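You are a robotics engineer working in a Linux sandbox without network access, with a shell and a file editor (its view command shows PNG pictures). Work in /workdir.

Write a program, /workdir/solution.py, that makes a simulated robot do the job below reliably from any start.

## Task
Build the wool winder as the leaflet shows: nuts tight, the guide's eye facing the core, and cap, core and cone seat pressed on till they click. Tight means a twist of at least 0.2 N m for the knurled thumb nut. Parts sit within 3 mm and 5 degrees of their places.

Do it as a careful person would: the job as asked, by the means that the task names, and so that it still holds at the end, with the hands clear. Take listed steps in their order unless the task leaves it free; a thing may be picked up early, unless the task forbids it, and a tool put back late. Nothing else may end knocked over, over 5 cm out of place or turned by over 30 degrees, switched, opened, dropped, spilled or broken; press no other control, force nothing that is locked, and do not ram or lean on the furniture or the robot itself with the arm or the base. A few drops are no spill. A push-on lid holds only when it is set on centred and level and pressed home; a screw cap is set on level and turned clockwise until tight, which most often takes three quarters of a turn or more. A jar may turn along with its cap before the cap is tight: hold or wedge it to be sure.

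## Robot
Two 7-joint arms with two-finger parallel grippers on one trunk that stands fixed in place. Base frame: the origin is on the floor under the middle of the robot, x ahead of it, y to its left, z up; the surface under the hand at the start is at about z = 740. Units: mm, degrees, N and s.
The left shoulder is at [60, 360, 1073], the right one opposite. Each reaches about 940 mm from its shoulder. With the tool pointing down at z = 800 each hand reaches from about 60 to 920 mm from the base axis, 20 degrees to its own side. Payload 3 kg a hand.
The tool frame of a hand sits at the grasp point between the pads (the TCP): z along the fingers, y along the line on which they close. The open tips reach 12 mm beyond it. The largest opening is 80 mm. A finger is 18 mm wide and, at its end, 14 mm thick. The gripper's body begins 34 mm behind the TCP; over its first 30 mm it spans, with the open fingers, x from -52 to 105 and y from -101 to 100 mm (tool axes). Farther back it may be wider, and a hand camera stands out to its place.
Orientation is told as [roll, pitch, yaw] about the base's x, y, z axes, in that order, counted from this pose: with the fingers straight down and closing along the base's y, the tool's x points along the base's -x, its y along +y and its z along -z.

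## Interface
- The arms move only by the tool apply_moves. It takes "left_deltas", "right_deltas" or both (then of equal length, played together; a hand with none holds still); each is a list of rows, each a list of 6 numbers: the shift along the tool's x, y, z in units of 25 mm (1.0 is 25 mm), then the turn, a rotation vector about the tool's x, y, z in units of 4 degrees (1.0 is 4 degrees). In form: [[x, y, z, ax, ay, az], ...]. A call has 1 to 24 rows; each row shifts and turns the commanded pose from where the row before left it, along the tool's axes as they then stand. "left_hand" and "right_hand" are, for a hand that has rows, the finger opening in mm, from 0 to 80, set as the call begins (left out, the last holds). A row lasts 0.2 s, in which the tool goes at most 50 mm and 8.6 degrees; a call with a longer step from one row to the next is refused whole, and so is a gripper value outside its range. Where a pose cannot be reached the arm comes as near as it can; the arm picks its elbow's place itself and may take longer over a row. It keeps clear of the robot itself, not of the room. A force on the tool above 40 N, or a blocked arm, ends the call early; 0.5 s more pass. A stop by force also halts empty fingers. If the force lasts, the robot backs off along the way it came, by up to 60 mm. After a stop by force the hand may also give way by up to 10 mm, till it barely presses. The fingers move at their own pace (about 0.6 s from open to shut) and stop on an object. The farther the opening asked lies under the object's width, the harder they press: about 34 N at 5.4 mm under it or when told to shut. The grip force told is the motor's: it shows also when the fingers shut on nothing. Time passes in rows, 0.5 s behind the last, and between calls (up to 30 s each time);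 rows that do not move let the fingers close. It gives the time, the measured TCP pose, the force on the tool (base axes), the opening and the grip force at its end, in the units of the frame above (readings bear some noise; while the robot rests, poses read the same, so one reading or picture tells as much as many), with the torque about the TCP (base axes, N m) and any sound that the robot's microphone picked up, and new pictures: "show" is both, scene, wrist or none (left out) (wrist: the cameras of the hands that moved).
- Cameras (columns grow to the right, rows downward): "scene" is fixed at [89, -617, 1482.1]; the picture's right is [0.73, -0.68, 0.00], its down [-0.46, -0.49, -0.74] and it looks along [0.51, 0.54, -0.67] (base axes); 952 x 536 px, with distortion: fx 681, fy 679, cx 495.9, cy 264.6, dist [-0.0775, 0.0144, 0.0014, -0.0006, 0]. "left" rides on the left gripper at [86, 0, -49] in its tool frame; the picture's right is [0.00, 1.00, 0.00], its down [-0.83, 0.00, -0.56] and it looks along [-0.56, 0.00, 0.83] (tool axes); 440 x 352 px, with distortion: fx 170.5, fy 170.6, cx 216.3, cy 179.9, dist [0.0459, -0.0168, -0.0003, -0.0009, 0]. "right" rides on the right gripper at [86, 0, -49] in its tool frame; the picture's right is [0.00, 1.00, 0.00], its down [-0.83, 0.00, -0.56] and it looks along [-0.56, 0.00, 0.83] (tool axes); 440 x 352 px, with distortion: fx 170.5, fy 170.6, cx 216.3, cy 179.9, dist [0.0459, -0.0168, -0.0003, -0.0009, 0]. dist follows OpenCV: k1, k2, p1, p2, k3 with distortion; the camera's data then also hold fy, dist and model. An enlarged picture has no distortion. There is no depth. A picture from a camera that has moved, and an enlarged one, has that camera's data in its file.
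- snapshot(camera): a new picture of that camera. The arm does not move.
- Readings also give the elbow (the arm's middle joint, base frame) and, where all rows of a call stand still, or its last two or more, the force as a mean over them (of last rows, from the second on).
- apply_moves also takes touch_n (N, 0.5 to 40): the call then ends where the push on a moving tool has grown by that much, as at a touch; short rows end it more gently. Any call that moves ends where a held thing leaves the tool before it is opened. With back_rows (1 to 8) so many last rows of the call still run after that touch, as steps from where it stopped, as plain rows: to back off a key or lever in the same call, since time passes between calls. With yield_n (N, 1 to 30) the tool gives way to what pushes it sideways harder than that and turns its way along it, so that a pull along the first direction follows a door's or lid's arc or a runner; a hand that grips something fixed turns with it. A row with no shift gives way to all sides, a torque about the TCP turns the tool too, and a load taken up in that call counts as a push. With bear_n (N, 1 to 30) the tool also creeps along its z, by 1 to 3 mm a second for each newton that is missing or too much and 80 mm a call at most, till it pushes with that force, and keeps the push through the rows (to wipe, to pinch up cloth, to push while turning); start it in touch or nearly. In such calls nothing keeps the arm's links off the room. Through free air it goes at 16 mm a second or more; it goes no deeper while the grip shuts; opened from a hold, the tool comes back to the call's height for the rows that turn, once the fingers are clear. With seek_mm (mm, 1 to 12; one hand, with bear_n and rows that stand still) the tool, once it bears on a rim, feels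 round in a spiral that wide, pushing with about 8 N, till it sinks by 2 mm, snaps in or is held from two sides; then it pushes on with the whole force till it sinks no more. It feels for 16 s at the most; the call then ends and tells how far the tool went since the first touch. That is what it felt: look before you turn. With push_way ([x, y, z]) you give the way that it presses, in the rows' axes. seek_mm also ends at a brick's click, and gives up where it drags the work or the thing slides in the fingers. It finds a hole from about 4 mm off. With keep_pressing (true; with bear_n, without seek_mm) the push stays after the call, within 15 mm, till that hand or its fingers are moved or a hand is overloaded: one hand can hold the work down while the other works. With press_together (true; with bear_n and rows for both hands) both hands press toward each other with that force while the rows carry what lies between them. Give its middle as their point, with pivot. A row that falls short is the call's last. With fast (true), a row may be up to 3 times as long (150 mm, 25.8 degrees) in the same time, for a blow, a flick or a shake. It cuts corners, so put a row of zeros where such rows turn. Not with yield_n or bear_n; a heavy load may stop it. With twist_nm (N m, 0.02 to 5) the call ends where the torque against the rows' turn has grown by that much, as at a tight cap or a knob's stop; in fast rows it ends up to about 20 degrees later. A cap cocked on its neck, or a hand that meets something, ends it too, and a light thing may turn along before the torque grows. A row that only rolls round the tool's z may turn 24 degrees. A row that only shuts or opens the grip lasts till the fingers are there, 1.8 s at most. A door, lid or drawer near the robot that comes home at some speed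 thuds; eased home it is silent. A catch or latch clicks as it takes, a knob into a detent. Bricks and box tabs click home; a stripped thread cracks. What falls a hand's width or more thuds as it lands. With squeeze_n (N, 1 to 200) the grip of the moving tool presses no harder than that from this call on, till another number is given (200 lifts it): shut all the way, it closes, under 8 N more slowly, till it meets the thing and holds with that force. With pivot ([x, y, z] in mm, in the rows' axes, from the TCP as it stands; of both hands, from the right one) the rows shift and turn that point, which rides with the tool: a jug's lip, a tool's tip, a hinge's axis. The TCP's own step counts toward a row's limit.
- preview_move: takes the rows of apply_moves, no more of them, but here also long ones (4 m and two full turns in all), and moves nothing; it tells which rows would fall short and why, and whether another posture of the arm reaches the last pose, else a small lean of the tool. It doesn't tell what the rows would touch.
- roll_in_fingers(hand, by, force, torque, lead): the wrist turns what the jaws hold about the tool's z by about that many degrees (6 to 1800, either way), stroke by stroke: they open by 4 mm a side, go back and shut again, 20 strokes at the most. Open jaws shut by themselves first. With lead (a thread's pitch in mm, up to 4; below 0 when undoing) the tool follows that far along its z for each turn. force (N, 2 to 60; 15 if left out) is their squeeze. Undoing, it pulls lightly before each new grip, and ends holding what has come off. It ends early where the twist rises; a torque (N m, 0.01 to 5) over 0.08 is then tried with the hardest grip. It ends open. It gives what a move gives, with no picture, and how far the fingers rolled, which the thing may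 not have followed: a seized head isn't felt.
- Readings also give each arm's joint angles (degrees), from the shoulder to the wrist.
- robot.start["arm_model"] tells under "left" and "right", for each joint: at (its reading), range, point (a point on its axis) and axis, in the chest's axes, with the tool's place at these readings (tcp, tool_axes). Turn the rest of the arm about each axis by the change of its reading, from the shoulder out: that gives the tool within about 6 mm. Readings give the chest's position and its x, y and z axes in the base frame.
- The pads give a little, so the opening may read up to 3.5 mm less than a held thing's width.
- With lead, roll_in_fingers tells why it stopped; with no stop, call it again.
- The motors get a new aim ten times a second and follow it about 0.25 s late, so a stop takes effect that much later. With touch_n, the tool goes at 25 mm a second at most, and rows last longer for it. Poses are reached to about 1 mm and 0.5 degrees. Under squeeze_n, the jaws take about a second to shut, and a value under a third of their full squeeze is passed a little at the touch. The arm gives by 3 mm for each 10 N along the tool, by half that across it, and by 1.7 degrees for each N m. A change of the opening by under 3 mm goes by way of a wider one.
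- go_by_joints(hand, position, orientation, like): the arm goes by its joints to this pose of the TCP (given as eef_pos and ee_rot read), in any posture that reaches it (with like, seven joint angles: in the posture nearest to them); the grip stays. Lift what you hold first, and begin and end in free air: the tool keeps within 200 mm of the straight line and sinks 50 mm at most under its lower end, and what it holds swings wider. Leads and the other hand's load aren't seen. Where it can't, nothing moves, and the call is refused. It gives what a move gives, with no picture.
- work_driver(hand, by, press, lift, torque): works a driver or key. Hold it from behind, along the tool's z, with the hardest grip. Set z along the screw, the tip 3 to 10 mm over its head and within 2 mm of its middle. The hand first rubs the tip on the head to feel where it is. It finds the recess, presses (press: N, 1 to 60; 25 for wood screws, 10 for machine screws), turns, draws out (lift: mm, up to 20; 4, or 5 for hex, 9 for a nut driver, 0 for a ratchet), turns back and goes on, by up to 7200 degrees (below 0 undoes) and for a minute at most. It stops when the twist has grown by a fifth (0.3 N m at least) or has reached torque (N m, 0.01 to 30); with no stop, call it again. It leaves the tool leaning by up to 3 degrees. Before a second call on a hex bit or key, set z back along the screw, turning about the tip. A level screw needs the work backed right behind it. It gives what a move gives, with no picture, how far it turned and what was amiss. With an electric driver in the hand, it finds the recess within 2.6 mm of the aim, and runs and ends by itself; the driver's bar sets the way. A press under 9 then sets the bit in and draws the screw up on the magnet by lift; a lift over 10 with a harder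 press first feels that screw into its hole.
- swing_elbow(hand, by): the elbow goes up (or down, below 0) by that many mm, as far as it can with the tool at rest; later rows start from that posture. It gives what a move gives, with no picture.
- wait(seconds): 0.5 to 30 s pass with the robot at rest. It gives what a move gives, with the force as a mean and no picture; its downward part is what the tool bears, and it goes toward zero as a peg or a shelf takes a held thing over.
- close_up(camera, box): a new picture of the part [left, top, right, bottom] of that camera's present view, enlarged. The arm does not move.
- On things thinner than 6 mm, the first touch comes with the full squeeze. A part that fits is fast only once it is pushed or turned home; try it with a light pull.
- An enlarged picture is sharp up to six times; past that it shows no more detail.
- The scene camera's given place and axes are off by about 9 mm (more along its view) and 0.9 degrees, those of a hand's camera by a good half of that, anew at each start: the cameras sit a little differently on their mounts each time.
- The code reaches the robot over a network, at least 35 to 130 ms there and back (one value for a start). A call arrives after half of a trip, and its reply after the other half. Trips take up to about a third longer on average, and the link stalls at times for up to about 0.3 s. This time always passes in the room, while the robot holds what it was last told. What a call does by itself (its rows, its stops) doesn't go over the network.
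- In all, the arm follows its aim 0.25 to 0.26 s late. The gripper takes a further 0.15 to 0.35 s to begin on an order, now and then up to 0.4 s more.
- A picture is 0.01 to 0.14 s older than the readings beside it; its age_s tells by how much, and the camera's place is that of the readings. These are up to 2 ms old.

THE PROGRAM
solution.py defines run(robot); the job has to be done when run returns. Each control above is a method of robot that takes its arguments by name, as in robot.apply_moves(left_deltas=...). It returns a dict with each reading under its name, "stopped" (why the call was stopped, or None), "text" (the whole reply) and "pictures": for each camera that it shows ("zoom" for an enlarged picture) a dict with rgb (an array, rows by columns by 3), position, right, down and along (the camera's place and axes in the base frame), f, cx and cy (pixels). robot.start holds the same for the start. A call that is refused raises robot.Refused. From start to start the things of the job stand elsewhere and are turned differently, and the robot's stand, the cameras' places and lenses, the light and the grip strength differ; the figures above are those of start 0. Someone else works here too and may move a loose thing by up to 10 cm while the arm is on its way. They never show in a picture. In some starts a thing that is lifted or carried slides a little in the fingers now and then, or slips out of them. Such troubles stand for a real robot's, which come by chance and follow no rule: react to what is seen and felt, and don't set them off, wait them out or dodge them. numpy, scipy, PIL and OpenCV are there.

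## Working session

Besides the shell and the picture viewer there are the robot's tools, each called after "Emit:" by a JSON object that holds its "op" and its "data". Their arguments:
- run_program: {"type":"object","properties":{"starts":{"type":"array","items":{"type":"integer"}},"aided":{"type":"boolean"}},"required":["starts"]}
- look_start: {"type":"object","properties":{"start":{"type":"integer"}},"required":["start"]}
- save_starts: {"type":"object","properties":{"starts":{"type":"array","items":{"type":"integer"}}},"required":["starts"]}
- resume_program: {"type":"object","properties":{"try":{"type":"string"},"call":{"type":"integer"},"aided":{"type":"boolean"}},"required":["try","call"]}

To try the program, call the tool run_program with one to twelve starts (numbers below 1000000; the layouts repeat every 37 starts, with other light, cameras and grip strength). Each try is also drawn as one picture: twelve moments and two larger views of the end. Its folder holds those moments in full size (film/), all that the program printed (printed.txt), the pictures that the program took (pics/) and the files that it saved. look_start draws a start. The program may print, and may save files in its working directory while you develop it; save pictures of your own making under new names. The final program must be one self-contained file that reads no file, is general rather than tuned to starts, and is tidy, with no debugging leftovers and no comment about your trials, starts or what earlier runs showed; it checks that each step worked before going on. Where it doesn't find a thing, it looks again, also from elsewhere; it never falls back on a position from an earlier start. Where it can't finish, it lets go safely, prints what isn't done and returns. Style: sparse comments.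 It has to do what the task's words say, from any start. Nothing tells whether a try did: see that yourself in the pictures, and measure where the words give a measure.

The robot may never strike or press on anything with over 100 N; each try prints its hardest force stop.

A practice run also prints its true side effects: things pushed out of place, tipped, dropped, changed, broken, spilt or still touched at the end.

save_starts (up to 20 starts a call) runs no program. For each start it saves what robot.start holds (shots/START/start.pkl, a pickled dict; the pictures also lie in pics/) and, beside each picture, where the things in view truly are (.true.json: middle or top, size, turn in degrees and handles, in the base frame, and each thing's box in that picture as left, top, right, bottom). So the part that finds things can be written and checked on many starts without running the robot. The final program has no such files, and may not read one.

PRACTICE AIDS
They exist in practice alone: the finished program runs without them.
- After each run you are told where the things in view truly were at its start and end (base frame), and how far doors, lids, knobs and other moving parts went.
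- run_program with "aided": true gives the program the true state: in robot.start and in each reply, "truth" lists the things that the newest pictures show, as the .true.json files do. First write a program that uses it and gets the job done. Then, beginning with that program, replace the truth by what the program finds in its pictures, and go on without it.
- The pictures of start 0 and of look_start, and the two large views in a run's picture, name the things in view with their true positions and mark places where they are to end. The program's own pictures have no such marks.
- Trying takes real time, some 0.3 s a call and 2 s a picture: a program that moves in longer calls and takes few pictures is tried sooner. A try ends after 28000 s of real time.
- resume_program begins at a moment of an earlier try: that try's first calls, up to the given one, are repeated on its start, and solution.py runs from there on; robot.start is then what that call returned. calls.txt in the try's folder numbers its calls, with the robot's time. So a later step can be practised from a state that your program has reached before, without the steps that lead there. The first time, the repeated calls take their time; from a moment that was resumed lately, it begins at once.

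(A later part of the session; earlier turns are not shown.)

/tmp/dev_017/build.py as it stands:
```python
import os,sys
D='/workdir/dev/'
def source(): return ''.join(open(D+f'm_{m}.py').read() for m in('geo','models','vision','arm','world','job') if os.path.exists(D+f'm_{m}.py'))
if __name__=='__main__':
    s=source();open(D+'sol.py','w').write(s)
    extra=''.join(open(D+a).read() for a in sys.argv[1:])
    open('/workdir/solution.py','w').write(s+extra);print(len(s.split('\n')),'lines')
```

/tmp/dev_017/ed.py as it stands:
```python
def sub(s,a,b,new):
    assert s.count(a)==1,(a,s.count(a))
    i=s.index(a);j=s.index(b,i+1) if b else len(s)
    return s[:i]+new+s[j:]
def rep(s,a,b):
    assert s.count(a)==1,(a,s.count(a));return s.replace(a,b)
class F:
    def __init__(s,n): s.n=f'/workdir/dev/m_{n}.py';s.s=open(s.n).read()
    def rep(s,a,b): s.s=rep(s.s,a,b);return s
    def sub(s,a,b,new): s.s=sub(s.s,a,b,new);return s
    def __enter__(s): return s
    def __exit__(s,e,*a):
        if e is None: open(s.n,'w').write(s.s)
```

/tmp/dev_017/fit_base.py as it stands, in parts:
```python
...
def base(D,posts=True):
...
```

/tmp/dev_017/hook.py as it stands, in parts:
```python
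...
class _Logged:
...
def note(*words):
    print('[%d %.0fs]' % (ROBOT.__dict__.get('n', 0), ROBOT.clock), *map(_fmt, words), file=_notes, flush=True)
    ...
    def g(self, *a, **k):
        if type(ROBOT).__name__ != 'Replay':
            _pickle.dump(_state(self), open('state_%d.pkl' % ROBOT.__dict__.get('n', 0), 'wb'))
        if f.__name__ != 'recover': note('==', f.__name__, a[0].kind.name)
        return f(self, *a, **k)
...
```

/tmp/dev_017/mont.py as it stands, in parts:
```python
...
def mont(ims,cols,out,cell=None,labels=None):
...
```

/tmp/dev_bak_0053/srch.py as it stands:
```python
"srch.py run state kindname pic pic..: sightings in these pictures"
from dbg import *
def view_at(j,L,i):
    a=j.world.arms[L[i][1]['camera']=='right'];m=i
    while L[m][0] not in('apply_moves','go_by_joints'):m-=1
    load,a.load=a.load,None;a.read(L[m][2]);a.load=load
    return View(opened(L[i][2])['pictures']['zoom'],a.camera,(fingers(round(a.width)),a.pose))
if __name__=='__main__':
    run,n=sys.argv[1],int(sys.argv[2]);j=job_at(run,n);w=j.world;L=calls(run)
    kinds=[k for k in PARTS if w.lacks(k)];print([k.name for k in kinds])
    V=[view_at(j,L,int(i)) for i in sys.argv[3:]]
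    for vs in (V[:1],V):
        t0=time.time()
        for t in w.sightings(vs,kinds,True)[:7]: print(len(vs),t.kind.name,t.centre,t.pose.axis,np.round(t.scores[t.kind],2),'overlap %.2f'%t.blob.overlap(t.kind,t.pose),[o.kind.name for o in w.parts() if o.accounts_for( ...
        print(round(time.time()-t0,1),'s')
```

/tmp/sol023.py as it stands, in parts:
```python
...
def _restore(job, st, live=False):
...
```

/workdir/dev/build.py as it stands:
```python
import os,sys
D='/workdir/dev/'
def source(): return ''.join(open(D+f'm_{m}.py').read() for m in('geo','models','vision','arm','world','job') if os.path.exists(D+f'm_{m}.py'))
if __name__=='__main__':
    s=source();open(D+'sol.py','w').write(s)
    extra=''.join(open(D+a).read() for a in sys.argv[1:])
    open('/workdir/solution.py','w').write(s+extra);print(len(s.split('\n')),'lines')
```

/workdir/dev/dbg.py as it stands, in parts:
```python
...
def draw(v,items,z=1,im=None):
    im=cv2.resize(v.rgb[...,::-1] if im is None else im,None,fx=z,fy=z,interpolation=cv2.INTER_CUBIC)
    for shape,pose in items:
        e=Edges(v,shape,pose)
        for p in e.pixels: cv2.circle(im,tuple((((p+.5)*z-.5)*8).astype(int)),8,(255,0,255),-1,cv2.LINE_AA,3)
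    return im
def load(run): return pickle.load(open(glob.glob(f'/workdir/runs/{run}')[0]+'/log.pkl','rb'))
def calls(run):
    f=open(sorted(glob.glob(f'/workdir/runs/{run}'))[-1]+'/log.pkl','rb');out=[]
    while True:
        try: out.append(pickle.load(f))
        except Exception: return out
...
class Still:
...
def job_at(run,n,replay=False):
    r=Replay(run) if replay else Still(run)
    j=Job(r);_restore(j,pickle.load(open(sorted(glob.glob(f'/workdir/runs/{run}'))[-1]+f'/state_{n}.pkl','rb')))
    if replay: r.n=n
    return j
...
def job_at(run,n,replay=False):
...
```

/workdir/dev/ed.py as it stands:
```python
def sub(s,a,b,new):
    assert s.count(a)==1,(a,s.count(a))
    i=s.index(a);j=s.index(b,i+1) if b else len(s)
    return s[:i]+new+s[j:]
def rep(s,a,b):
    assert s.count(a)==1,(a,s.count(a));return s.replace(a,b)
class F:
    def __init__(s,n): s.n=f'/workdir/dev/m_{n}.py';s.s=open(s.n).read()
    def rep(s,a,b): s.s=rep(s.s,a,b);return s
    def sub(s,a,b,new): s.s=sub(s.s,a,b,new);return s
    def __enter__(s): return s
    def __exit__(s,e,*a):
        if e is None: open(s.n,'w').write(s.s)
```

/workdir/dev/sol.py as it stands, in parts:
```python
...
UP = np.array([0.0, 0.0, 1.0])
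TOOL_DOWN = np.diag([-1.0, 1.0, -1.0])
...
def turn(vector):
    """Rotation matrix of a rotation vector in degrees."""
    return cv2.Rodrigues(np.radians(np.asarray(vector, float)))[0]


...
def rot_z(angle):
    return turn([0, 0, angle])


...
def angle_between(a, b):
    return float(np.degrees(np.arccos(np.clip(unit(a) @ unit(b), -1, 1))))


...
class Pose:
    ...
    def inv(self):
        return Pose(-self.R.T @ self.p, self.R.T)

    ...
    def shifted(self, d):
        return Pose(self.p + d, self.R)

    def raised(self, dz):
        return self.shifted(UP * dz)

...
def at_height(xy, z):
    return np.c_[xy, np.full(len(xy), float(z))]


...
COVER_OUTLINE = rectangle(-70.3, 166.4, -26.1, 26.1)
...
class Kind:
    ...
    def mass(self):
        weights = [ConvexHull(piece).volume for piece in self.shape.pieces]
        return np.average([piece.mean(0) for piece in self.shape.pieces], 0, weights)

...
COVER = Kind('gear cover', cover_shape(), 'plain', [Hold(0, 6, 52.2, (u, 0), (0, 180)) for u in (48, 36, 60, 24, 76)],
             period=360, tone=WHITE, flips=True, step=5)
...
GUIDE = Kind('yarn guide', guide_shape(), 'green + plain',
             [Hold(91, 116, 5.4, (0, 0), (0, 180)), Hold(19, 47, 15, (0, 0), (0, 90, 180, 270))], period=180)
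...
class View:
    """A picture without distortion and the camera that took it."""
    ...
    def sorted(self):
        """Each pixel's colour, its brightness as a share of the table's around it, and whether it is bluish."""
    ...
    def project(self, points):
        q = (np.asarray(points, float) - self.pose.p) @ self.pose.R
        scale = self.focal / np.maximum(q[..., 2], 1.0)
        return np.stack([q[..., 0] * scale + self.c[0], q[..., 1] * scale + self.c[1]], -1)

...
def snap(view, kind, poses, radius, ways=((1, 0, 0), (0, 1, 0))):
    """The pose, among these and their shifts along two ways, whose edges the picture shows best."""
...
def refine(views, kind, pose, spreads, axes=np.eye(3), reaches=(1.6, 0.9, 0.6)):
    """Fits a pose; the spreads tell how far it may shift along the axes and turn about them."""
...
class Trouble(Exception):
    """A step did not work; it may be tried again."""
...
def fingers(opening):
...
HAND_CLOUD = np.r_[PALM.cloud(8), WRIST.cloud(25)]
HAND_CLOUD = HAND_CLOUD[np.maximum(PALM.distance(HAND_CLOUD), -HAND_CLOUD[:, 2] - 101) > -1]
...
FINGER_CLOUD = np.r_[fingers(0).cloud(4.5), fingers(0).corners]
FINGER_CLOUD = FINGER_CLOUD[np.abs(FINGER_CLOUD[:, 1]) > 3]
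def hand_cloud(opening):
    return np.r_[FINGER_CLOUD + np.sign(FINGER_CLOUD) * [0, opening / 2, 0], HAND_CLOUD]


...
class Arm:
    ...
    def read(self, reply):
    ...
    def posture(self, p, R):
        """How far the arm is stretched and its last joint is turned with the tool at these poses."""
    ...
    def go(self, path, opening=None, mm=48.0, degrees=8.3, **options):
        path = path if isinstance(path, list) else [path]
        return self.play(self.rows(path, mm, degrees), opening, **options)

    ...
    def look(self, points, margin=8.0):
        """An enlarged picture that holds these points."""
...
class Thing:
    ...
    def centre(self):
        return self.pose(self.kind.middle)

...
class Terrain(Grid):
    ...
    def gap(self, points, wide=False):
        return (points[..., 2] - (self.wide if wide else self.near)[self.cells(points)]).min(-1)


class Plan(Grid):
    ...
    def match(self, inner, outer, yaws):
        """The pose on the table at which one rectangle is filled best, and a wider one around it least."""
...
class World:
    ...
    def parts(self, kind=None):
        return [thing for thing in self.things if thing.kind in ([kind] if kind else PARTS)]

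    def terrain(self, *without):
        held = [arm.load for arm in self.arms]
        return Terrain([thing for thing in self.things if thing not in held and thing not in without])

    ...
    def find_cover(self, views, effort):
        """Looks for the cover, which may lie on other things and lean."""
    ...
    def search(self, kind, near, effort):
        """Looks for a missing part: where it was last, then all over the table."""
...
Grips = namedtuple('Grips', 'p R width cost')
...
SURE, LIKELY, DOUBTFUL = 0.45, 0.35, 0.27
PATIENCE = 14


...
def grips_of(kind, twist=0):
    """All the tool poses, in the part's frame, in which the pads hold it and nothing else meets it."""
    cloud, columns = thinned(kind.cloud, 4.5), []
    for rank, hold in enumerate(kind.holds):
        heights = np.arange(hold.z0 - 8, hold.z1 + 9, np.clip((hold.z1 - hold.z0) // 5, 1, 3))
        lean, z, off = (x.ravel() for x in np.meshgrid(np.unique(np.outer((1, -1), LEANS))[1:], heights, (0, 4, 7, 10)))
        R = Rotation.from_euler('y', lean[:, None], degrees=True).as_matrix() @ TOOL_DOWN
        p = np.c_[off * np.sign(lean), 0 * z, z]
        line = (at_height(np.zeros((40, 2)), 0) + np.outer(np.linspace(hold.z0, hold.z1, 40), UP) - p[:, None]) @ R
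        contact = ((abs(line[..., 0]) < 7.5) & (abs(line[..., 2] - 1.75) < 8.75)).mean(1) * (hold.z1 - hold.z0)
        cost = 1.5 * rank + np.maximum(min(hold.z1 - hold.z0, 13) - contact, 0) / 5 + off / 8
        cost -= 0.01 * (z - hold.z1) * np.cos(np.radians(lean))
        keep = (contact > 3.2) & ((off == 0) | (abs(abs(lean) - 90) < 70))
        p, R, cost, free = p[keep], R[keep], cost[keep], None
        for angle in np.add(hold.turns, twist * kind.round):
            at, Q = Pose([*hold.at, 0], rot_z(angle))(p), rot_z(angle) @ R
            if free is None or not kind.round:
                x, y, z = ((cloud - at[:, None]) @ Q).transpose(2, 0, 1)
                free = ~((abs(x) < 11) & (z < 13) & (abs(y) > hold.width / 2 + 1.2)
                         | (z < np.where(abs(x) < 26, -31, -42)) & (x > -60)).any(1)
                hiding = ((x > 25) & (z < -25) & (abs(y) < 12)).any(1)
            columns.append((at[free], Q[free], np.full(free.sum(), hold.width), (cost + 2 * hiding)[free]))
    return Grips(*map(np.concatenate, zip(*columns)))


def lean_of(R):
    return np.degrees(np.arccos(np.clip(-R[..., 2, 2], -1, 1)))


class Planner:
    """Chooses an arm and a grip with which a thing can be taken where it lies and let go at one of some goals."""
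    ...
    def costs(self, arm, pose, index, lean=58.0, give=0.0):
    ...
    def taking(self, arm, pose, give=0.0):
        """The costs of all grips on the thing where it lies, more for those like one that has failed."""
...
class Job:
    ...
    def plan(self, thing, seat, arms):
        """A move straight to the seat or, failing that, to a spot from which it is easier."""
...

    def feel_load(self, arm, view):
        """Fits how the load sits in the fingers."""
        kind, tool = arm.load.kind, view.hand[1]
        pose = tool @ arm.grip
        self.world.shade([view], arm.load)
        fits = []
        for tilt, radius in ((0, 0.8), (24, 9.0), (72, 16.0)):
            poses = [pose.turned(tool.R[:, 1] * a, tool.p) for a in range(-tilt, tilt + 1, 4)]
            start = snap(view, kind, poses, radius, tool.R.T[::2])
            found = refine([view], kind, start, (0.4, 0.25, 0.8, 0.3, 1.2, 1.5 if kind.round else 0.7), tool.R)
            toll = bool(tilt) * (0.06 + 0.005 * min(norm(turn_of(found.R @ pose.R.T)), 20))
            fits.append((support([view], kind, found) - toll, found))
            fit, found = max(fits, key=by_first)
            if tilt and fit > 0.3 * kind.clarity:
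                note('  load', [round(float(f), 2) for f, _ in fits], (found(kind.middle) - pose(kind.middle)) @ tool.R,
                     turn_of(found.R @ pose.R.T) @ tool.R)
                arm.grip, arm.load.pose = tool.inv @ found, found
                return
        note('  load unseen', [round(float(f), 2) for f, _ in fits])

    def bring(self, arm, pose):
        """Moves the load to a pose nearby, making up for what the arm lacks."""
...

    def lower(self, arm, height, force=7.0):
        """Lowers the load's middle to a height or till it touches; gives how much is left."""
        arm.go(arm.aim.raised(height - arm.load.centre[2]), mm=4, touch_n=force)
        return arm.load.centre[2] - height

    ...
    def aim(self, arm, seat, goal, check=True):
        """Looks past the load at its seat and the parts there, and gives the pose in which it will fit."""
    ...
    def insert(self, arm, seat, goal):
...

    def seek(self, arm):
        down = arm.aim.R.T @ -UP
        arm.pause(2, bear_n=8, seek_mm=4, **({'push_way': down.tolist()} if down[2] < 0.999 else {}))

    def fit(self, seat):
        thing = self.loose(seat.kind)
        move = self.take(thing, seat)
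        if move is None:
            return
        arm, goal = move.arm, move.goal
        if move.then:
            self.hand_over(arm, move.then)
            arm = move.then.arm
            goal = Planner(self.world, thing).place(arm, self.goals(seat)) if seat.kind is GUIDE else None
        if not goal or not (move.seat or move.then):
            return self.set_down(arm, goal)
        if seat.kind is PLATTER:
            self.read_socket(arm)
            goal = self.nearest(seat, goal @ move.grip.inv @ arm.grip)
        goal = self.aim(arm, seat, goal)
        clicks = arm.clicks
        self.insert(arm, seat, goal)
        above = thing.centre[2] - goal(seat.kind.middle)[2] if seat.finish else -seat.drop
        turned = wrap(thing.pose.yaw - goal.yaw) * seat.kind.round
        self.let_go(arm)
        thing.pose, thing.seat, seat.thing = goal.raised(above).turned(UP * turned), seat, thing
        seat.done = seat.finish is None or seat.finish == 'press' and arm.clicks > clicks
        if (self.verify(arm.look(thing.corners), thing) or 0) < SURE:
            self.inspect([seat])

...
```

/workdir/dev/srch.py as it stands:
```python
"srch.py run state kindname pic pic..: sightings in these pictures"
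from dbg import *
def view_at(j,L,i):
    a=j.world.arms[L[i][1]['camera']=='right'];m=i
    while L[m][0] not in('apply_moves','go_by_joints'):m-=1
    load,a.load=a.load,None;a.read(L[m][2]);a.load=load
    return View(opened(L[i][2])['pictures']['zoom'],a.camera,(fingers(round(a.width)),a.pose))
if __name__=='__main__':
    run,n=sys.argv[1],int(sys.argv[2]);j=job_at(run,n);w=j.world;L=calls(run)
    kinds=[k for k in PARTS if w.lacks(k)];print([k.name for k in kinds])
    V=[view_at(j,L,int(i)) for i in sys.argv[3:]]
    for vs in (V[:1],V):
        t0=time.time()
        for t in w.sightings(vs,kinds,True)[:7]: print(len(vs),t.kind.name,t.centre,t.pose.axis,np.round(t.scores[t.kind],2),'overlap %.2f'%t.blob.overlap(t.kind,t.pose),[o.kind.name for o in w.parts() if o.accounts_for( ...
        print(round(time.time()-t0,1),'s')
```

```bash
cd /workdir/dev; export OMP_NUM_THREADS=1 OPENBLAS_NUM_THREADS=1
cat > mkguide.py <<'EOF'
from srch import *
import re,os
out=[]
for d in sorted(glob.glob('../runs/02[123]*')):
    run=os.path.basename(d)
    if not os.path.exists(d+'/notes.txt'): continue
    lines=open(d+'/notes.txt').read().split('\n');L=None
    for i,l in enumerate(lines):
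        if re.search(r'grasp \w+ yarn guide tcp in part \[  0.   0. 113.\] lean 0.0',l) and 'load' in ''.join(lines[i+2:i+4]):
            L=L or calls(run);side=l.split('grasp ')[1].split()[0]
            n0=int(re.match(r'\[(\d+)',lines[i+1])[1]);m=[x for x in lines[i+2:i+4] if 'load' in x][0];n=int(re.match(r'\[(\d+)',m)[1])
            s=max(x for x in (int(x.split('_')[-1][:-4]) for x in glob.glob(d+'/state_*')) if x<=n)
            k=n
            while L[k][0]!='apply_moves':k-=1
            R=lambda r:{k:v for k,v in r.items() if k not in('pictures','truth')}
            T=[t for t in L[n][2].get('truth') or [] if 'guide' in t['name']]
            nxt=[x for x in lines[i+2:i+8] if 'lowered' in x or 'set down' in x][:1]
            if L[n][0]=='close_up': out.append(dict(run=run,n=n,side=side,state=pickle.load(open(f'{d}/state_{s}.pkl','rb')),read=R(L[k][2]),pic=L[n][2]['pictures']['zoom'],truth=T,note=m,nxt=nxt))
    print(run,len(out),flush=True)
pickle.dump(out,open('guides.pkl','wb'))
EOF
python mkguide.py | tail -1
cat > tguide.py <<'EOF'
from dbg import *
from dbg import _restore
G=pickle.load(open('guides.pkl','rb'));robot=Still('023_start51')
def setup(x):
    j=Job(robot);_restore(j,x['state']);w=j.world;a=w.arms[x['side']=='right'];a.read(x['read'])
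    v=View({**x['pic'],'rgb':cv2.imdecode(x['pic']['rgb'],1)},a.camera,(fingers(round(a.width)),a.pose))
    a.load=w.parts(GUIDE)[0]
    a.grip=Pose([0,0,113],TOOL_DOWN).inv;a.load.pose=a.pose@a.grip
    return j,a,v
if __name__=='__main__':
    ims=[]
    for i,x in enumerate(G):
        j,a,v=setup(x);prior=a.load.pose;print(i,x['run'],x['n'],x['nxt'] and x['nxt'][0].split(']')[1][:20],end=' ');j.feel_load(a,v);p=a.load.pose
        if x['truth']:
            t=x['truth'][0];c=np.array(t['centre']);print('      prior',((prior(GUIDE.middle)-c)@a.pose.R).round(1),'post',((p(GUIDE.middle)-c)@a.pose.R).round(1),'tilt',t['tilt'],round(angle_between(p.axis,UP),1))
        px=v.project(p(GUIDE.corners));im=draw(v,[(GUIDE.shape,p)],2);ims.append(im)
    mont(ims[:12],4,'/tmp/a.png',(480,384),list(range(12)));mont(ims[12:],4,'/tmp/b.png',(480,384),list(range(12,40)))
EOF
python tguide.py
```

```text
023_start86 21
0 022_start10 548    lowered -0.22 for   load [0.65, 0.58] [ 0.6   0.43 -0.23] [-0.05 -0.35  0.05]
      prior [ 1.  -0.3 -0.3] post [ 1.6  0.2 -0.5] tilt 0 0.6
1 022_start13 557    lowered -0.55 for   load [0.65, 0.63] [0.59 0.63 0.16] [ 0.07 -0.69  0.1 ]
      prior [-0.7  0.3  0.1] post [-0.1  0.9  0.3] tilt 0 0.8
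2 022_start16 513    lowered -0.22 for   load [0.72, 0.67] [-0.69  0.4   0.01] [ 0.05  0.07 -0.06]
      prior [ 0.5  0.5 -0.3] post [-0.2  0.9 -0.3] tilt 1 0.5
3 022_start17 537    lowered 0.93 forc   load [0.67, 0.63] [ 0.67 -0.05  0.11] [ 0.27  0.07 -0.09]
      prior [-0.6  0.4 -0.1] post [0.1 0.4 0. ] tilt 1 0.6
4 022_start18 605    lowered 16.03 for   load [0.38, 0.29] [-0.04  0.26 -0.13] [0.07 1.71 0.16]
      prior [-2.  -0.7  1.3] post [-2.1 -0.4  1.2] tilt 1 2.0
5 022_start19 529    lowered 0.55 forc   load [0.68, 0.58] [ 0.09  0.63 -0.15] [ 0.19 -0.41  0.12]
      prior [-0.1  0.7  0.9] post [-0.   1.3  0.8] tilt 1 0.6
6 022_start38 360  set down yarn guide   load [0.75, 0.67] [-0.45 -0.51  0.6 ] [ 0.03 -0.36 -0.21]
      prior [ 0.2 -0.3  0.2] post [-0.2 -0.8  0.8] tilt 0 0.4
7 022_start38 558    lowered -0.96 for   load [0.6, 0.57] [-0.03 -0.56  0.33] [ 0.56  1.42 -0.11]
      prior [-1.9  0.4  1.2] post [-1.9 -0.2  1.5] tilt 1 1.4
8 022_start6 549    lowered 1.4 force   load [0.68, 0.62] [ 0.03  0.27 -0.64] [ 0.17  0.07 -0.02]
      prior [-0.2  0.2  0.7] post [-0.2  0.5  0.1] tilt 0 0.4
9 022_start7 567    lowered -1.43 for   load [0.7, 0.6] [-0.7   1.18  0.04] [-0.39  0.09  0.16]
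      prior [ 0.8 -0.7  1.1] post [0.1 0.5 1.2] tilt 1 0.2
10 023_start15 406  set down yarn guide   load [0.71, 0.65] [0.66 0.26 0.49] [ 0.44  0.05 -0.39]
      prior [-0.  0.  0.] post [0.6 0.3 0.5] tilt 0 0.4
11 023_start15 600    lowered 0.18 forc   load [0.63, 0.58] [0.66 0.58 0.16] [ 0.38 -0.53 -0.  ]
      prior [ 1.2 -0.2 -1.2] post [ 1.9  0.4 -1. ] tilt 0 0.5
12 023_start37 580    lowered 0.29 forc   load [0.71, 0.65] [-0.06  0.8  -0.06] [-0.23 -0.2   0.02]
      prior [ 0.2 -0.2  1.1] post [0.1 0.6 1.1] tilt 0 0.0
13 023_start39 593    lowered -0.13 for   load [0.63, 0.59] [-0.08  0.43 -0.14] [ 0.08 -0.    0.01]
      prior [ 0.1 -0.5  0.6] post [ 0.  -0.1  0.5] tilt 0 0.1
14 023_start40 588    lowered 17.23 for   load [0.65, 0.63] [ 0.13  0.66 -0.12] [ 0.23  2.6  -0.02]
      prior [-0.2  0.  -2.7] post [-0.1  0.7 -2.8] tilt 2 2.8
15 023_start41 542    lowered 0.33 forc   load [0.71, 0.67] [-0.77 -0.57 -0.43] [ 0.36 -0.42 -0.14]
      prior [ 0.9 -0.1 -0.1] post [ 0.1 -0.7 -0.5] tilt 0 0.3
16 023_start42 571    lowered 0.07 forc   load [0.63, 0.65] [-0.04 -0.68  4.32] [ 0.25  0.37 -0.25]
      prior [-1.7 -0.1 -1.2] post [-1.7 -0.8  3.1] tilt 0 0.5
17 023_start44 568    lowered 0.27 forc   load [0.7, 0.61] [-0.78  0.85 -0.35] [-0.46  0.23  0.11]
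      prior [ 0.6 -0.9  0.6] post [-0.2 -0.1  0.3] tilt 1 0.5
18 023_start50 564    lowered 0.33 forc   load [0.67, 0.65] [ 0.56 -0.27 -0.64] [ 0.34  1.48 -0.34]
      prior [-1.1 -0.2 -0.7] post [-0.5 -0.5 -1.3] tilt 0 1.5
19 023_start52 448  set down yarn guide   load [0.46, 0.62] [ 6.19  0.6  -3.28] [ 0.01  1.1  -0.13]
      prior [-0.8 -1.1 -1.7] post [ 5.4 -0.5 -5. ] tilt 4 1.2
20 023_start86 568    lowered 0.23 forc   load [0.7, 0.66] [0.76 0.26 0.61] [-0.42 -0.13  0.05]
      prior [-0.3 -0.7 -0.4] post [ 0.5 -0.4  0.2] tilt 1 0.4
```

```bash
cd /workdir/dev; ls -d ../runs/0{17,19,20,21,22,23}* | wc -l; grep -h "TROUBLE" ../runs/0{17,19,20,21,22,23}*/notes.txt | sed -E "s/.*TROUBLE (\w+\([^)]*\)).*/\1/" | sort | uniq -c | sort -rn; for d in ../runs/0{19,21,22,23}*; do echo -n "$(basename $d):$(grep -c Slipped $d/notes.txt) "; done; echo; grep -l "cover left" ../runs/*/notes.txt
```

```text
37
     24 Trouble('the yarn guide could not be taken')
     18 Trouble('the gear cover could not be taken')
     16 Trouble('the tension spring could not be taken')
     15 Trouble('the nut is not tight yet')
     15 Trouble('no crank is in sight')
      6 Trouble('the spacer did not go on')
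      6 Trouble('the spacer could not be taken')
      4 Trouble('the thumb nut could not be taken')
      3 Trouble('the yellow gear could not be taken')
      3 Slipped('the thumb nut left the fingers')
      3 Blocked('the right arm did not get through')
      2 Trouble('the tension spring did not go on')
      2 Trouble('no yarn guide is in sight')
      2 Slipped('the orange gear left the fingers')
      2 Slipped('the gear cover left the fingers')
      2 Blocked('the left arm did not get through')
      1 [531 858s] TROUBLE the right arm did not get through ((left [ 430.   480.  1032.6] None) (right [549.1  60.6 920.4] None))
      1 [477 861s] TROUBLE the tension spring could not be taken ((left [493.2 -40.2 811.2] None) (right [ 432.8 -480.9 1032.8] None))
      1 [471 762s] TROUBLE that is no tension disc ((left [718.2 279.4 795.6] None) (right [ 428.7 -478.9 1030.1] None))
      1 [470 848s] TROUBLE the tension spring could not be taken ((left [ 432.6  480.2 1028.7] None) (right [530.4 -63.  828.2] None))
      1 [454 734s] TROUBLE the fingers met something at the tension disc ((left [ 431.3  478.5 1029.9] None) (right [ 524.3 -223.1  752.3] stopped in row 6 (right hand): the force on the tool passed its limit at 40 N (the readings are from after the stop); the commanded pose is now the measured one))
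      1 [441 795s] TROUBLE the tension spring could not be taken ((left [ 537.4 -309.8  845.6] None) (right [ 432.9 -480.2 1027.9] None))
      1 [429 766s] TROUBLE the tension spring is not on its seat ((left [558.4 -32.2 874.4] None) (right [ 427.3 -481.6 1029.8] None))
      1 [390 698s] TROUBLE the tension disc could not be taken ((left [ 431.5  476.9 1029.1] None) (right [ 713.7 -226.2  823.9] None))
      1 [341 580s] TROUBLE that is no tension disc ((left [582.2 310.1 795.6] None) (right [ 431.1 -480.3 1031. ] None))
      1 [327 594s] TROUBLE that is no tension disc ((left [408.4 277.9 794.7] None) (right [ 431.4 -480.6 1029. ] None))
      1 [268 499s] TROUBLE the platter could not be taken ((left [ 431.   477.3 1030.3] None) (right [ 481.9 -132.4  836.3] None))
      1 [210 375s] TROUBLE that is no thumb nut ((left [775.4  23.6 798.3] None) (right [ 429.5 -480.7 1029.2] None))
      1 [206 368s] TROUBLE that is no thumb nut ((left [ 431.   481.4 1031.2] None) (right [ 544.9 -384.7  797.4] None))
      1 [139 243s] TROUBLE the thumb nut could not be taken ((left [696.4 -85.5 818.2] None) (right [ 424.8 -480.6 1029.3] None))
      1 [126 219s] TROUBLE the thumb nut left the fingers ((left [642.8 184.5 835.8] stopped in row 9 (left hand): the held thing left the tool; the commanded pose is now the measured one) (right [ 431.3 -480.9 1029.6] None))
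      1 [105 134s] TROUBLE no white gear is in sight ((left [ 432.9  477.9 1028.7] None) (right [ 431.6 -479.8 1029.2] None))
      1 Trouble('the yarn guide is not on its seat')
      1 Trouble('the white gear could not be taken')
      1 Trouble('the thumb nut did not go on')
      1 Trouble('the crank did not go on')
      1 Slipped('the spacer left the fingers')
      1 Slipped('the platter left the fingers')
      1 Refused('it found no way there; nothing moved')
019_start10:2 019_start11:1 019_start38:0 019_start49:0 019_start6:1 019_start7:0 019_start8:0 019_start9:0 021_start7:0 021_start8:0 022_start10:0 022_start13:0 022_start15:0 022_start16:0 022_start17:0 022_start18:0 022_start19:0 022_start38:0 022_start6:0 022_start7:0 023_start15:0 023_start37:0 023_start39:0 023_start40:1 023_start41:1 023_start42:0 023_start44:0 023_start45:0 023_start50:0 023_start51:3 023_start52:0 023_start86:0 
../runs/018_start5/notes.txt
../runs/019_start6/notes.txt
../runs/023_start51/notes.txtgrep: ../runs/020*/notes.txt: No such file or directory
```

```bash
cd /workdir/dev; awk '/== fit gear cover/{p=1} p{print; if(++n>16) exit}' ../runs/023_start51/notes.txt | cut -c1-220; cat pics.py; ls ../runs/023_start51 ../runs/023_start51/film
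```

```text
[202 340s] == fit gear cover
[205 350s] examine gear cover ((gear cover 0.92)) [-0.44  0.14  0.16]
[205 350s] grasp left gear cover tcp in part [48.  0. 10.] lean 0.0 roll (660.57 -82.27) q7 -102.9
[208 355s]   shut 51.7 error [-1.51 -1.32 -0.34] force [0.6 0.1 0.2]
[210 358s]   load (0.44 0.61) [ 3.18 -0.12  2.1 ] [-0.03 -0.61  0.31]
[210 358s]   base shift True [ 0.22 -0.    0.  ]
[210 358s]   verify white gear 0.73 [-0.86 -0.57  0.23] turn 0.22
[210 358s]   verify yellow gear 0.52 [ 0.2  -0.01  0.16] turn 0.01
[210 358s]   verify orange gear 0.51 [-0.21 -1.59 -0.09] turn -6.3
[210 358s]   verify spacer 0.78 [ 0.78  0.24 -0.02] turn 0.0
[211 360s] TROUBLE Slipped('the gear cover left the fingers') ((left [666.5  47.2 838.7] stopped in row 4 (left hand): the held thing left the tool; the commanded pose is now the measured one) (right [ 427.8 -480.  1030.
[212 364s] == fit gear cover
[212 364s] search gear cover 0
[214 368s] cover (0.0 0.4 0.4) [637.54  44.8  751.33] [-0.47 -0.09  0.88]
[216 374s] cover (0.16 0.87 0.19) [633.9   56.06 768.08] [-0.5  -0.03  0.86]
[216 374s] TROUBLE Trouble('the gear cover could not be taken') ((left [585.5 192.6 922.2] None) (right [ 427.8 -480.  1030. ] None))
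[217 387s] == fit gear cover
"pics.py run call call ... -> /tmp/a.png"
from dbg import *
L=calls(sys.argv[1]);ims=[]
idx=[]
for a in sys.argv[2:]:
    lo,_,hi=a.partition('-');idx+=[i for i in range(int(lo),int(hi or lo)+1) if L[i][0]=='close_up']
for i in idx:
    im=cv2.resize(opened(L[i][2])['pictures']['zoom']['rgb'][...,::-1],(330,264),interpolation=cv2.INTER_AREA).copy()
    cv2.putText(im,str(i),(4,18),0,.6,(0,255,255),2);ims.append(im)
while len(ims)%5 and len(ims)>5: ims.append(ims[0]*0)
cv2.imwrite('/tmp/a.png',np.vstack([np.hstack(ims[i:i+5]) for i in range(0,len(ims),5)]))
../runs/023_start51:
calls.txt
film
film.png
log.pkl
notes.txt
pics
printed.txt
solution.py
state_116.pkl
state_123.pkl
state_139.pkl
state_142.pkl
state_144.pkl
state_178.pkl
state_185.pkl
state_202.pkl
state_211.pkl
state_212.pkl
state_216.pkl
state_217.pkl
state_219.pkl
state_220.pkl
state_222.pkl
state_223.pkl
state_225.pkl
state_226.pkl
state_228.pkl
state_229.pkl
state_231.pkl
state_232.pkl
state_35.pkl
state_58.pkl
state_73.pkl
state_89.pkl
state_95.pkl

../runs/023_start51/film:
00_0s.png
01_16s.png
02_42s.png
03_78s.png
04_106s.png
05_132s.png
06_170s.png
07_205s.png
08_258s.png
09_306s.png
10_387s.png
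11_455s.png
```

```bash
cd /workdir/dev; export OMP_NUM_THREADS=1 OPENBLAS_NUM_THREADS=1; python - <<'EOF'
from srch import *
j=job_at('023_start51',216);w=j.world;L=calls('023_start51')
c=w.parts(COVER)[0];rel=w.base.pose.inv@c.pose
print(rel.p,rel.R,rel(at_height(COVER_OUTLINE,0)))
ims=[]
for i in (210,214,216,219):
    if L[i][0]=='close_up':
        v=view_at(j,L,i);ims.append(draw(v,[(COVER.shape,c.pose)]*(i>210),2))
mont(ims,2,'/tmp/a.png',(800,640))
print([(t.kind.name,t.centre.round(),bool(t.seat)) for t in w.things])
EOF
```

```text
Traceback (most recent call last):
  File "<stdin>", line 3, in <module>
IndexError: list index out of range
```

View /tmp/a.png

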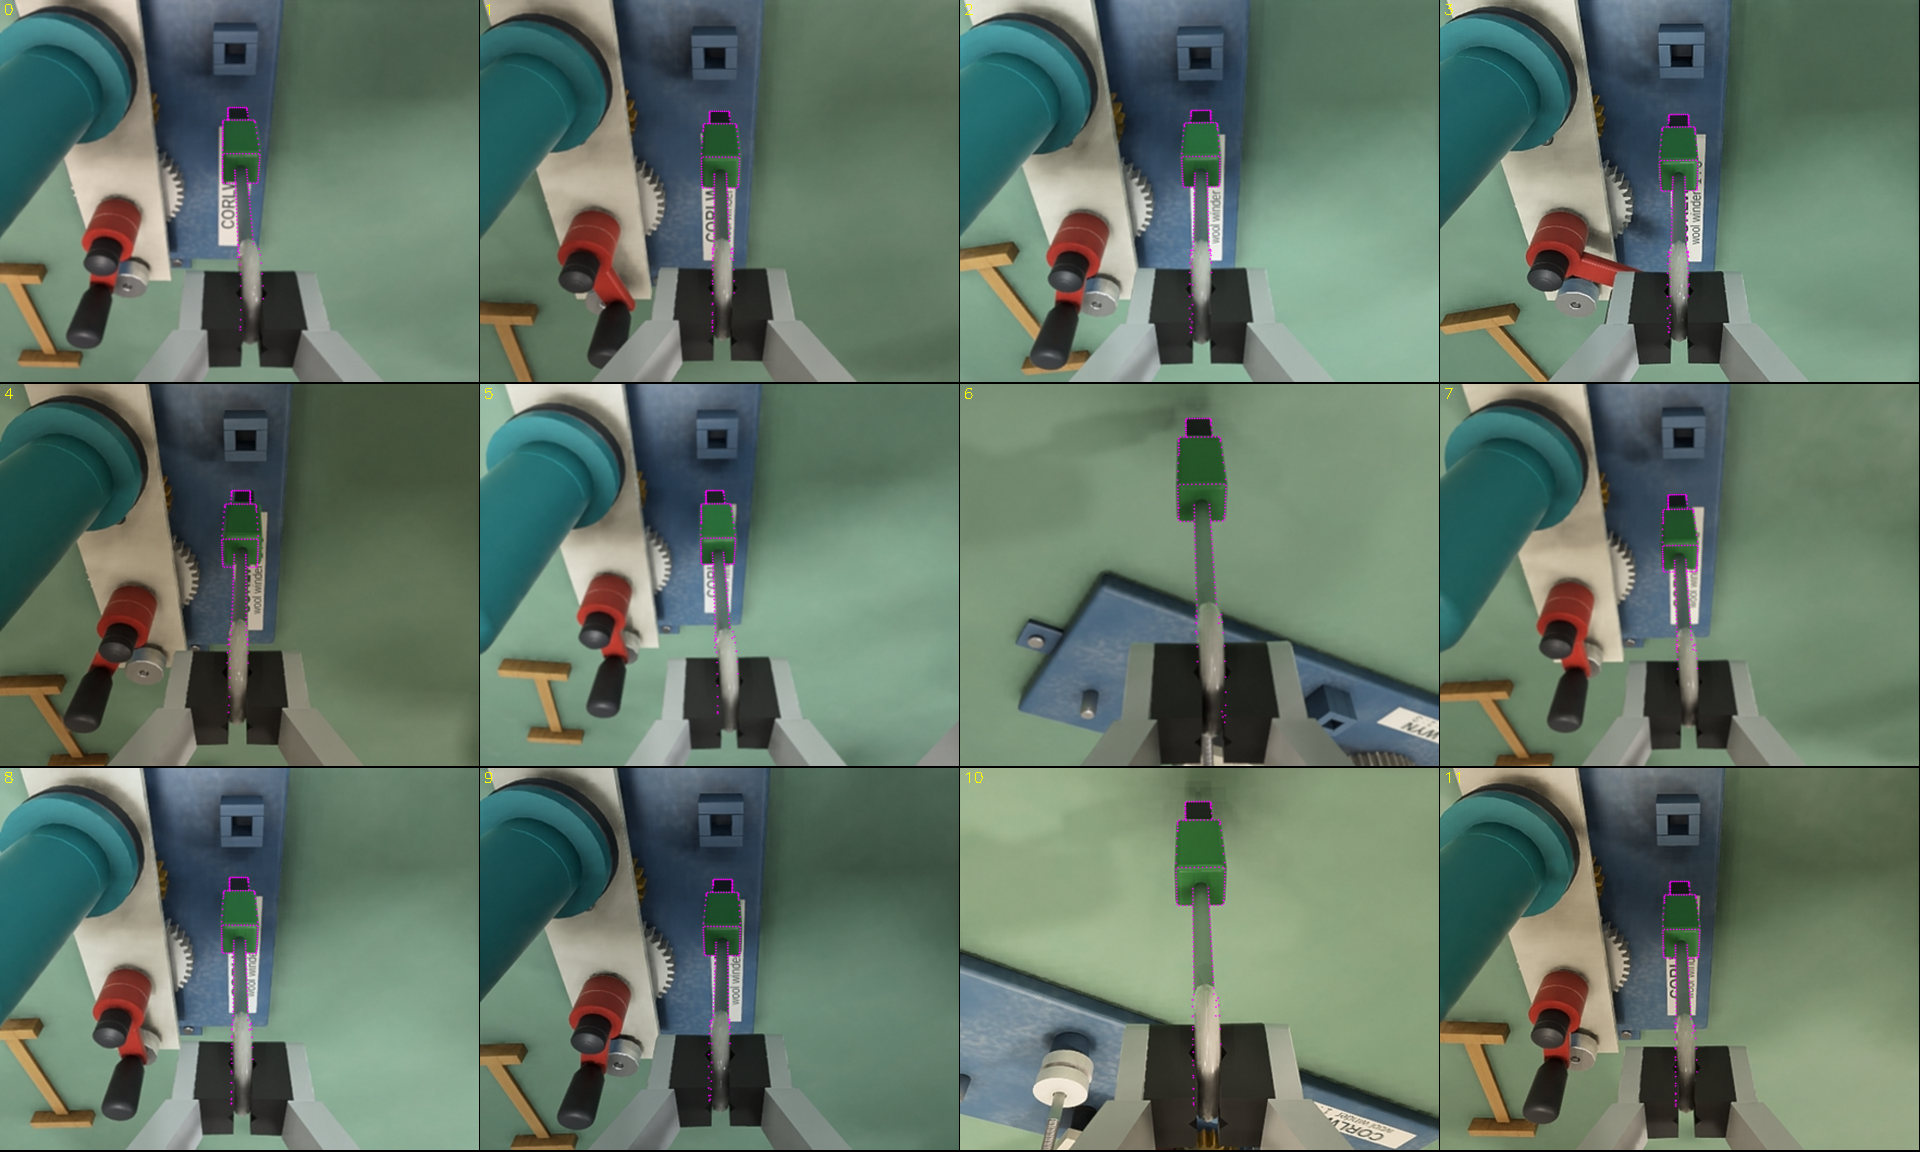

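```bash
cd /workdir/dev; export OMP_NUM_THREADS=1 OPENBLAS_NUM_THREADS=1; cat > cv51.py <<'EOF'
from srch import *
j=job_at('023_start51',216);w=j.world;L=calls('023_start51')
V=[view_at(j,L,i) for i in (214,216)]
w.find_cover(V,0)
c=w.parts(COVER)[0];rel=w.base.pose.inv@c.pose
if __name__=='__main__':
    print(rel.p,rel.R,rel(at_height(COVER_OUTLINE,0)))
    mont([draw(v,[(COVER.shape,c.pose)],2) for v in V],2,'/tmp/a.png',(800,640))
    print([(t.kind.name,t.centre.round(),bool(t.seat)) for t in w.things],w.base.pose.p,w.base.pose.yaw)
EOF
python cv51.py
```

```text
cover [0.16, 0.87, 0.19] [633.9   56.06 768.08] [-0.5  -0.03  0.86]
[ -3.66 -38.64  25.5 ] [[ 1.   -0.05  0.03]
 [ 0.05  0.86 -0.5 ]
 [ 0.    0.5   0.86]] [[-72.62 -64.99  12.33]
 [163.73 -52.09  12.45]
 [161.26  -7.05  38.72]
 [-75.09 -19.96  38.6 ]]
[('base', array([646.,   9., 780.]), False), ('leaflet', array([990.,   9., 878.]), False), ('wall', array([1098.,    9., 1440.]), False), ('rack', array([ 846., -312.,  754.]), False), ('yarn guide', array([ 846., -375.,  806.]), False), ('stand', array([795., 257., 747.]), False), ('core', array([ 684., -321.,  781.]), False), ('crank', array([ 770., -232.,  764.]), False), ('yellow gear', array([671.,  40., 765.]), True), ('thumb nut', array([ 524., -225.,  748.]), False), ('tension disc', array([ 775., -425.,  745.]), False), ('tension disc', array([718., 281., 745.]), False), ('platter', array([524., -86., 761.]), False), ('cone seat', array([416., -99., 758.]), False), ('spacer', array([671., 155., 764.]), True), ('thumb nut', array([775., -62., 748.]), False), ('thumb nut', array([ 762., -142.,  748.]), False), ('axle cap', array([ 692., -247.,  748.]), False), ('white gear', array([672., 101., 776.]), True), ('tension spring', array([ 826., -138.,  749.]),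 False), ('orange gear', array([672.,   4., 776.]), True), ('spacer', array([672., -50., 764.]), True), ('gear cover', array([634.,  56., 768.]), False)] [671.4  100.49 739.97] -89.9560197902938
```

View /tmp/a.png

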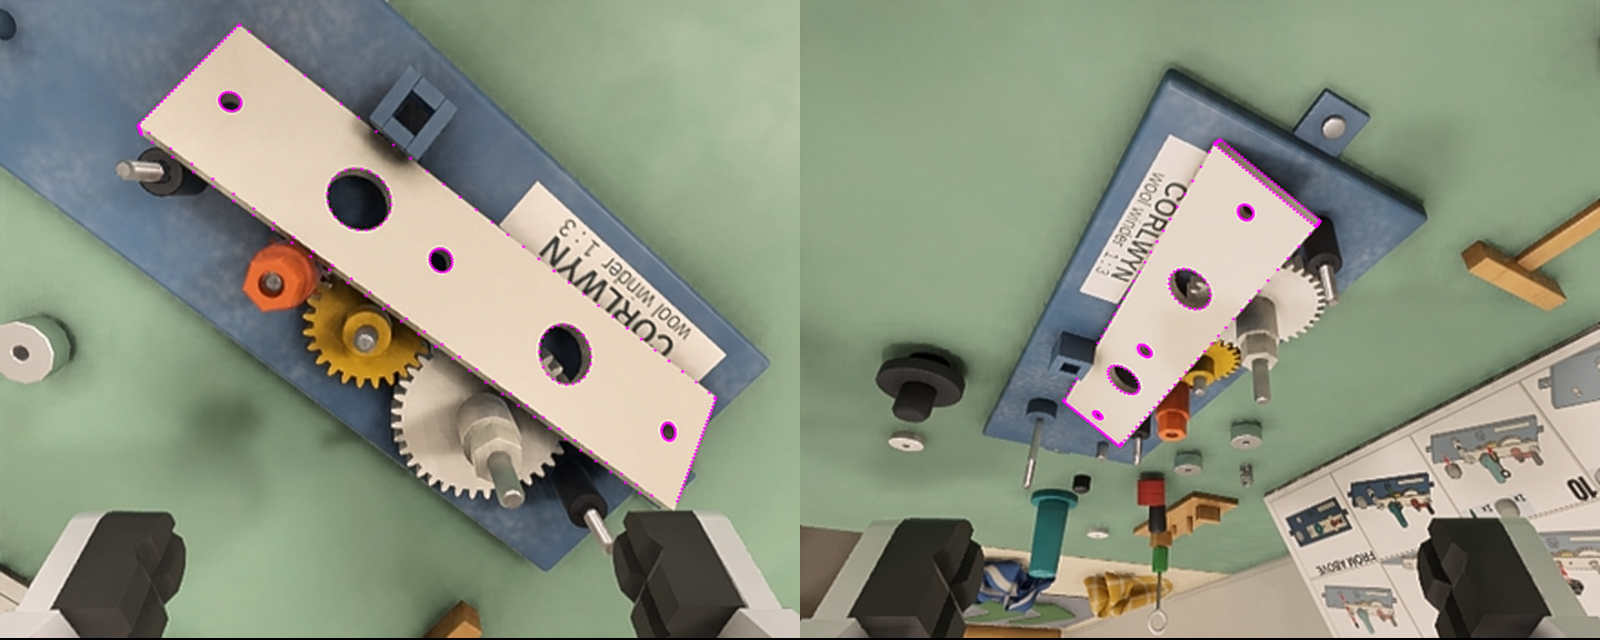

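```bash
cd /workdir/dev; export OMP_NUM_THREADS=1 OPENBLAS_NUM_THREADS=1
cat > /tmp/e.py <<'EOF'
import sys; sys.path.insert(0,'/workdir/dev')
from ed import F
with F('job') as f:
    f.rep('''PATIENCE = 14
''','''PROBES = ((0, 0), (0, 0), (2, 0), (-2, 0), (0, 1.5), (0, -1.5), (4, 0), (-4, 0), (2, 2), (-2, -2), (2, -2), (-2, 2))
PATIENCE = 14


def slanting_grips():
    """Grips askew across the cover, for when it leans with one long edge on something."""
    rows = []
    for u, skew, lean, depth, end in itertools.product(range(-48, 145, 4), range(-25, 26, 5), (-8, 0, 8),
                                                       (1.5, 2.5, 3.5), (0, 180)):
        R = turn([skew, 0, 0]) @ turn([0, lean, 0]) @ rot_z(end) @ TOOL_DOWN
        corners = np.array([(0, y, z) for y in COVER_OUTLINE[1:3, 1] for z in (0, COVER.height)]) @ R
        sunk = corners[abs(corners[:, 1]) >= np.sort(abs(corners[:, 1]))[-2], 2].max()
        p = np.array([u, 0, 0]) + R @ [0, corners[:, 1].mean(), sunk + depth - 12]
        rows.append((p, R, 51.0, abs(u - COVER.mass[0]) / 50 + abs(skew) / 20 + 3.5 - depth))
    return Grips(*map(np.array, zip(*rows)))
''')
    f.rep('''nothing else meets it."""
    cloud, columns''','''nothing else meets it."""
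    if kind is COVER and twist:
        return slanting_grips()
    cloud, columns''')
    f.rep('''    def feel_load(self, arm, view):
        """Fits how the load sits in the fingers."""
        kind, tool = arm.load.kind, view.hand[1]
        pose = tool @ arm.grip
''','''    def feel_load(self, arm, view, depth_known=False):
        """Fits how the load sits in the fingers."""
        kind, tool = arm.load.kind, view.hand[1]
        pose, ways = tool @ arm.grip, tool.R.T[::2] * [[1], [not depth_known]]
        spreads = (0.4, 0.25, 0.1 if depth_known else 0.8, 0.3, 1.2, 1.5 if kind.round else 0.7)
''')
    f.rep('''            start = snap(view, kind, poses, radius, tool.R.T[::2])
            found = refine([view], kind, start, (0.4, 0.25, 0.8, 0.3, 1.2, 1.5 if kind.round else 0.7), tool.R)
''','''            found = refine([view], kind, snap(view, kind, poses, radius, ways), spreads, tool.R)
''')
    f.rep('''    def lower(self, arm, height, force=7.0):''','''    def lower(self, arm, height, force=7.0, step=4.0):''')
    f.rep('''arm.load.centre[2]), mm=4, touch_n=force)''','''arm.load.centre[2]), mm=step, touch_n=force)''')
    f.rep('''    def seek(self, arm):''','''    def plug(self, arm, seat, goal):
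        """Feels for the guide's socket with light touches, since a push would slide its eye in the fingers."""
        thing, depth = arm.load, seat.entry - seat.height
        for offset in PROBES:
            self.bring(arm, goal.raised(depth + 6).shifted(arm.aim.R[:, :2] @ offset))
            left = self.lower(arm, goal(GUIDE.middle)[2] - 1.5, 4.0, 1.1) - 1.5
            note('  plug', offset, left, 'force', arm.force, 'off', (thing.pose.p - goal.p)[:2])
            if left < 5:
                return
            on_rim = abs(left - depth) < 5
            arm.grip = arm.pose.inv @ thing.pose.raised((depth - left) * on_rim)
            arm.go(arm.aim.raised(max(depth - left, 0) + 6), mm=10)
            self.feel_load(arm, arm.look(thing.corners), on_rim)
        raise Trouble('the yarn guide did not go in')

    def seek(self, arm):''')
    f.rep('''        self.insert(arm, seat, goal)
''','''        (self.plug if seat.kind is GUIDE else self.insert)(arm, seat, goal)
''')
EOF
python /tmp/e.py; python build.py hook.py; cat > /tmp/t.py <<'EOF'
import sys; sys.path.insert(0,'/workdir/dev')
from cv51 import *
t0=time.time();g=grips_of(COVER,5);print(len(g.p),time.time()-t0)
def show(m):
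    if not m: return print(None)
    tool=c.pose@m.grip.inv;print(m.arm.side,m.grip.inv.p,'lean',lean_of(tool.R),'skew',angle_between(tool.axis,-c.pose.axis),m.arm.posture(tool.p,tool.R),m.goal.p)
    print(w.terrain(c).gap(tool(hand_cloud(63))))
show(j.plan(c,j.seats[5],w.arms));print(time.time()-t0)
EOF
python /tmp/t.py
```

```text
2261 lines
cover [0.16, 0.87, 0.19] [633.9   56.06 768.08] [-0.5  -0.03  0.86]
9702 1.0713579654693604
None
4.360680818557739
```

```bash
cd /workdir/dev; export OMP_NUM_THREADS=1 OPENBLAS_NUM_THREADS=1
cat > /tmp/t.py <<'EOF'
import sys; sys.path.insert(0,'/workdir/dev')
from cv51 import *
P=Planner(w,c,(),5);g=P.grips
for a in w.arms:
    cost,_=P.costs(a,c.pose,slice(None));print(a.side,np.isfinite(cost).sum(),np.isfinite(P.taking(a,c.pose)[0]).sum())
rows=[]
for i in range(len(g.p)):
    tool=c.pose@Pose(g.p[i],g.R[i])
    if lean_of(tool.R)<20: rows.append((P.terrain.gap(tool(hand_cloud(63)[:len(FINGER_CLOUD)])),P.terrain.gap(tool(HAND_CLOUD)),i,lean_of(tool.R),g.p[i],w.base.pose.inv(tool.p)))
for r in sorted(rows,key=lambda r:-r[0])[:12]:print(np.round(r[:4],1),r[4],r[5])
EOF
python /tmp/t.py
```

```text
cover [0.16, 0.87, 0.19] [633.9   56.06 768.08] [-0.5  -0.03  0.86]
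left 0 0
right 0 0
[  -2.6    2.9 8916.     5.2] [132.    -1.37   0.06] [128.21 -32.66  24.93]
[  -2.6    2.9 8917.     5.2] [132.    -1.37   0.06] [128.21 -32.66  24.93]
[  -2.6    3.4 8718.     5.2] [128.    -1.37   0.06] [124.21 -32.88  24.92]
[  -2.6    3.4 8719.     5.2] [128.    -1.37   0.06] [124.21 -32.88  24.92]
[  -3.6    1.9 8918.     5.2] [132.    -1.8   -0.85] [128.2  -32.57  23.93]
[  -3.6    1.9 8919.     5.2] [132.    -1.8   -0.85] [128.2  -32.57  23.93]
[  -3.6    1.9 8720.     5.2] [128.    -1.8   -0.85] [124.21 -32.79  23.93]
[  -3.6    1.9 8721.     5.2] [128.    -1.8   -0.85] [124.21 -32.79  23.93]
[  -3.6   -0.5 8922.     9.5] [131.94  -1.33   0.16] [128.15 -32.67  25.04]
[  -3.6   -0.5 8923.     9.5] [131.94  -1.33   0.16] [128.15 -32.67  25.04]
[  -3.6    0.2 8910.     9.6] [132.06  -1.33   0.16] [128.27 -32.67  25.04]
[  -3.6    0.2 8911.     9.6] [132.06  -1.33   0.16] [128.27 -32.67  25.04]
```

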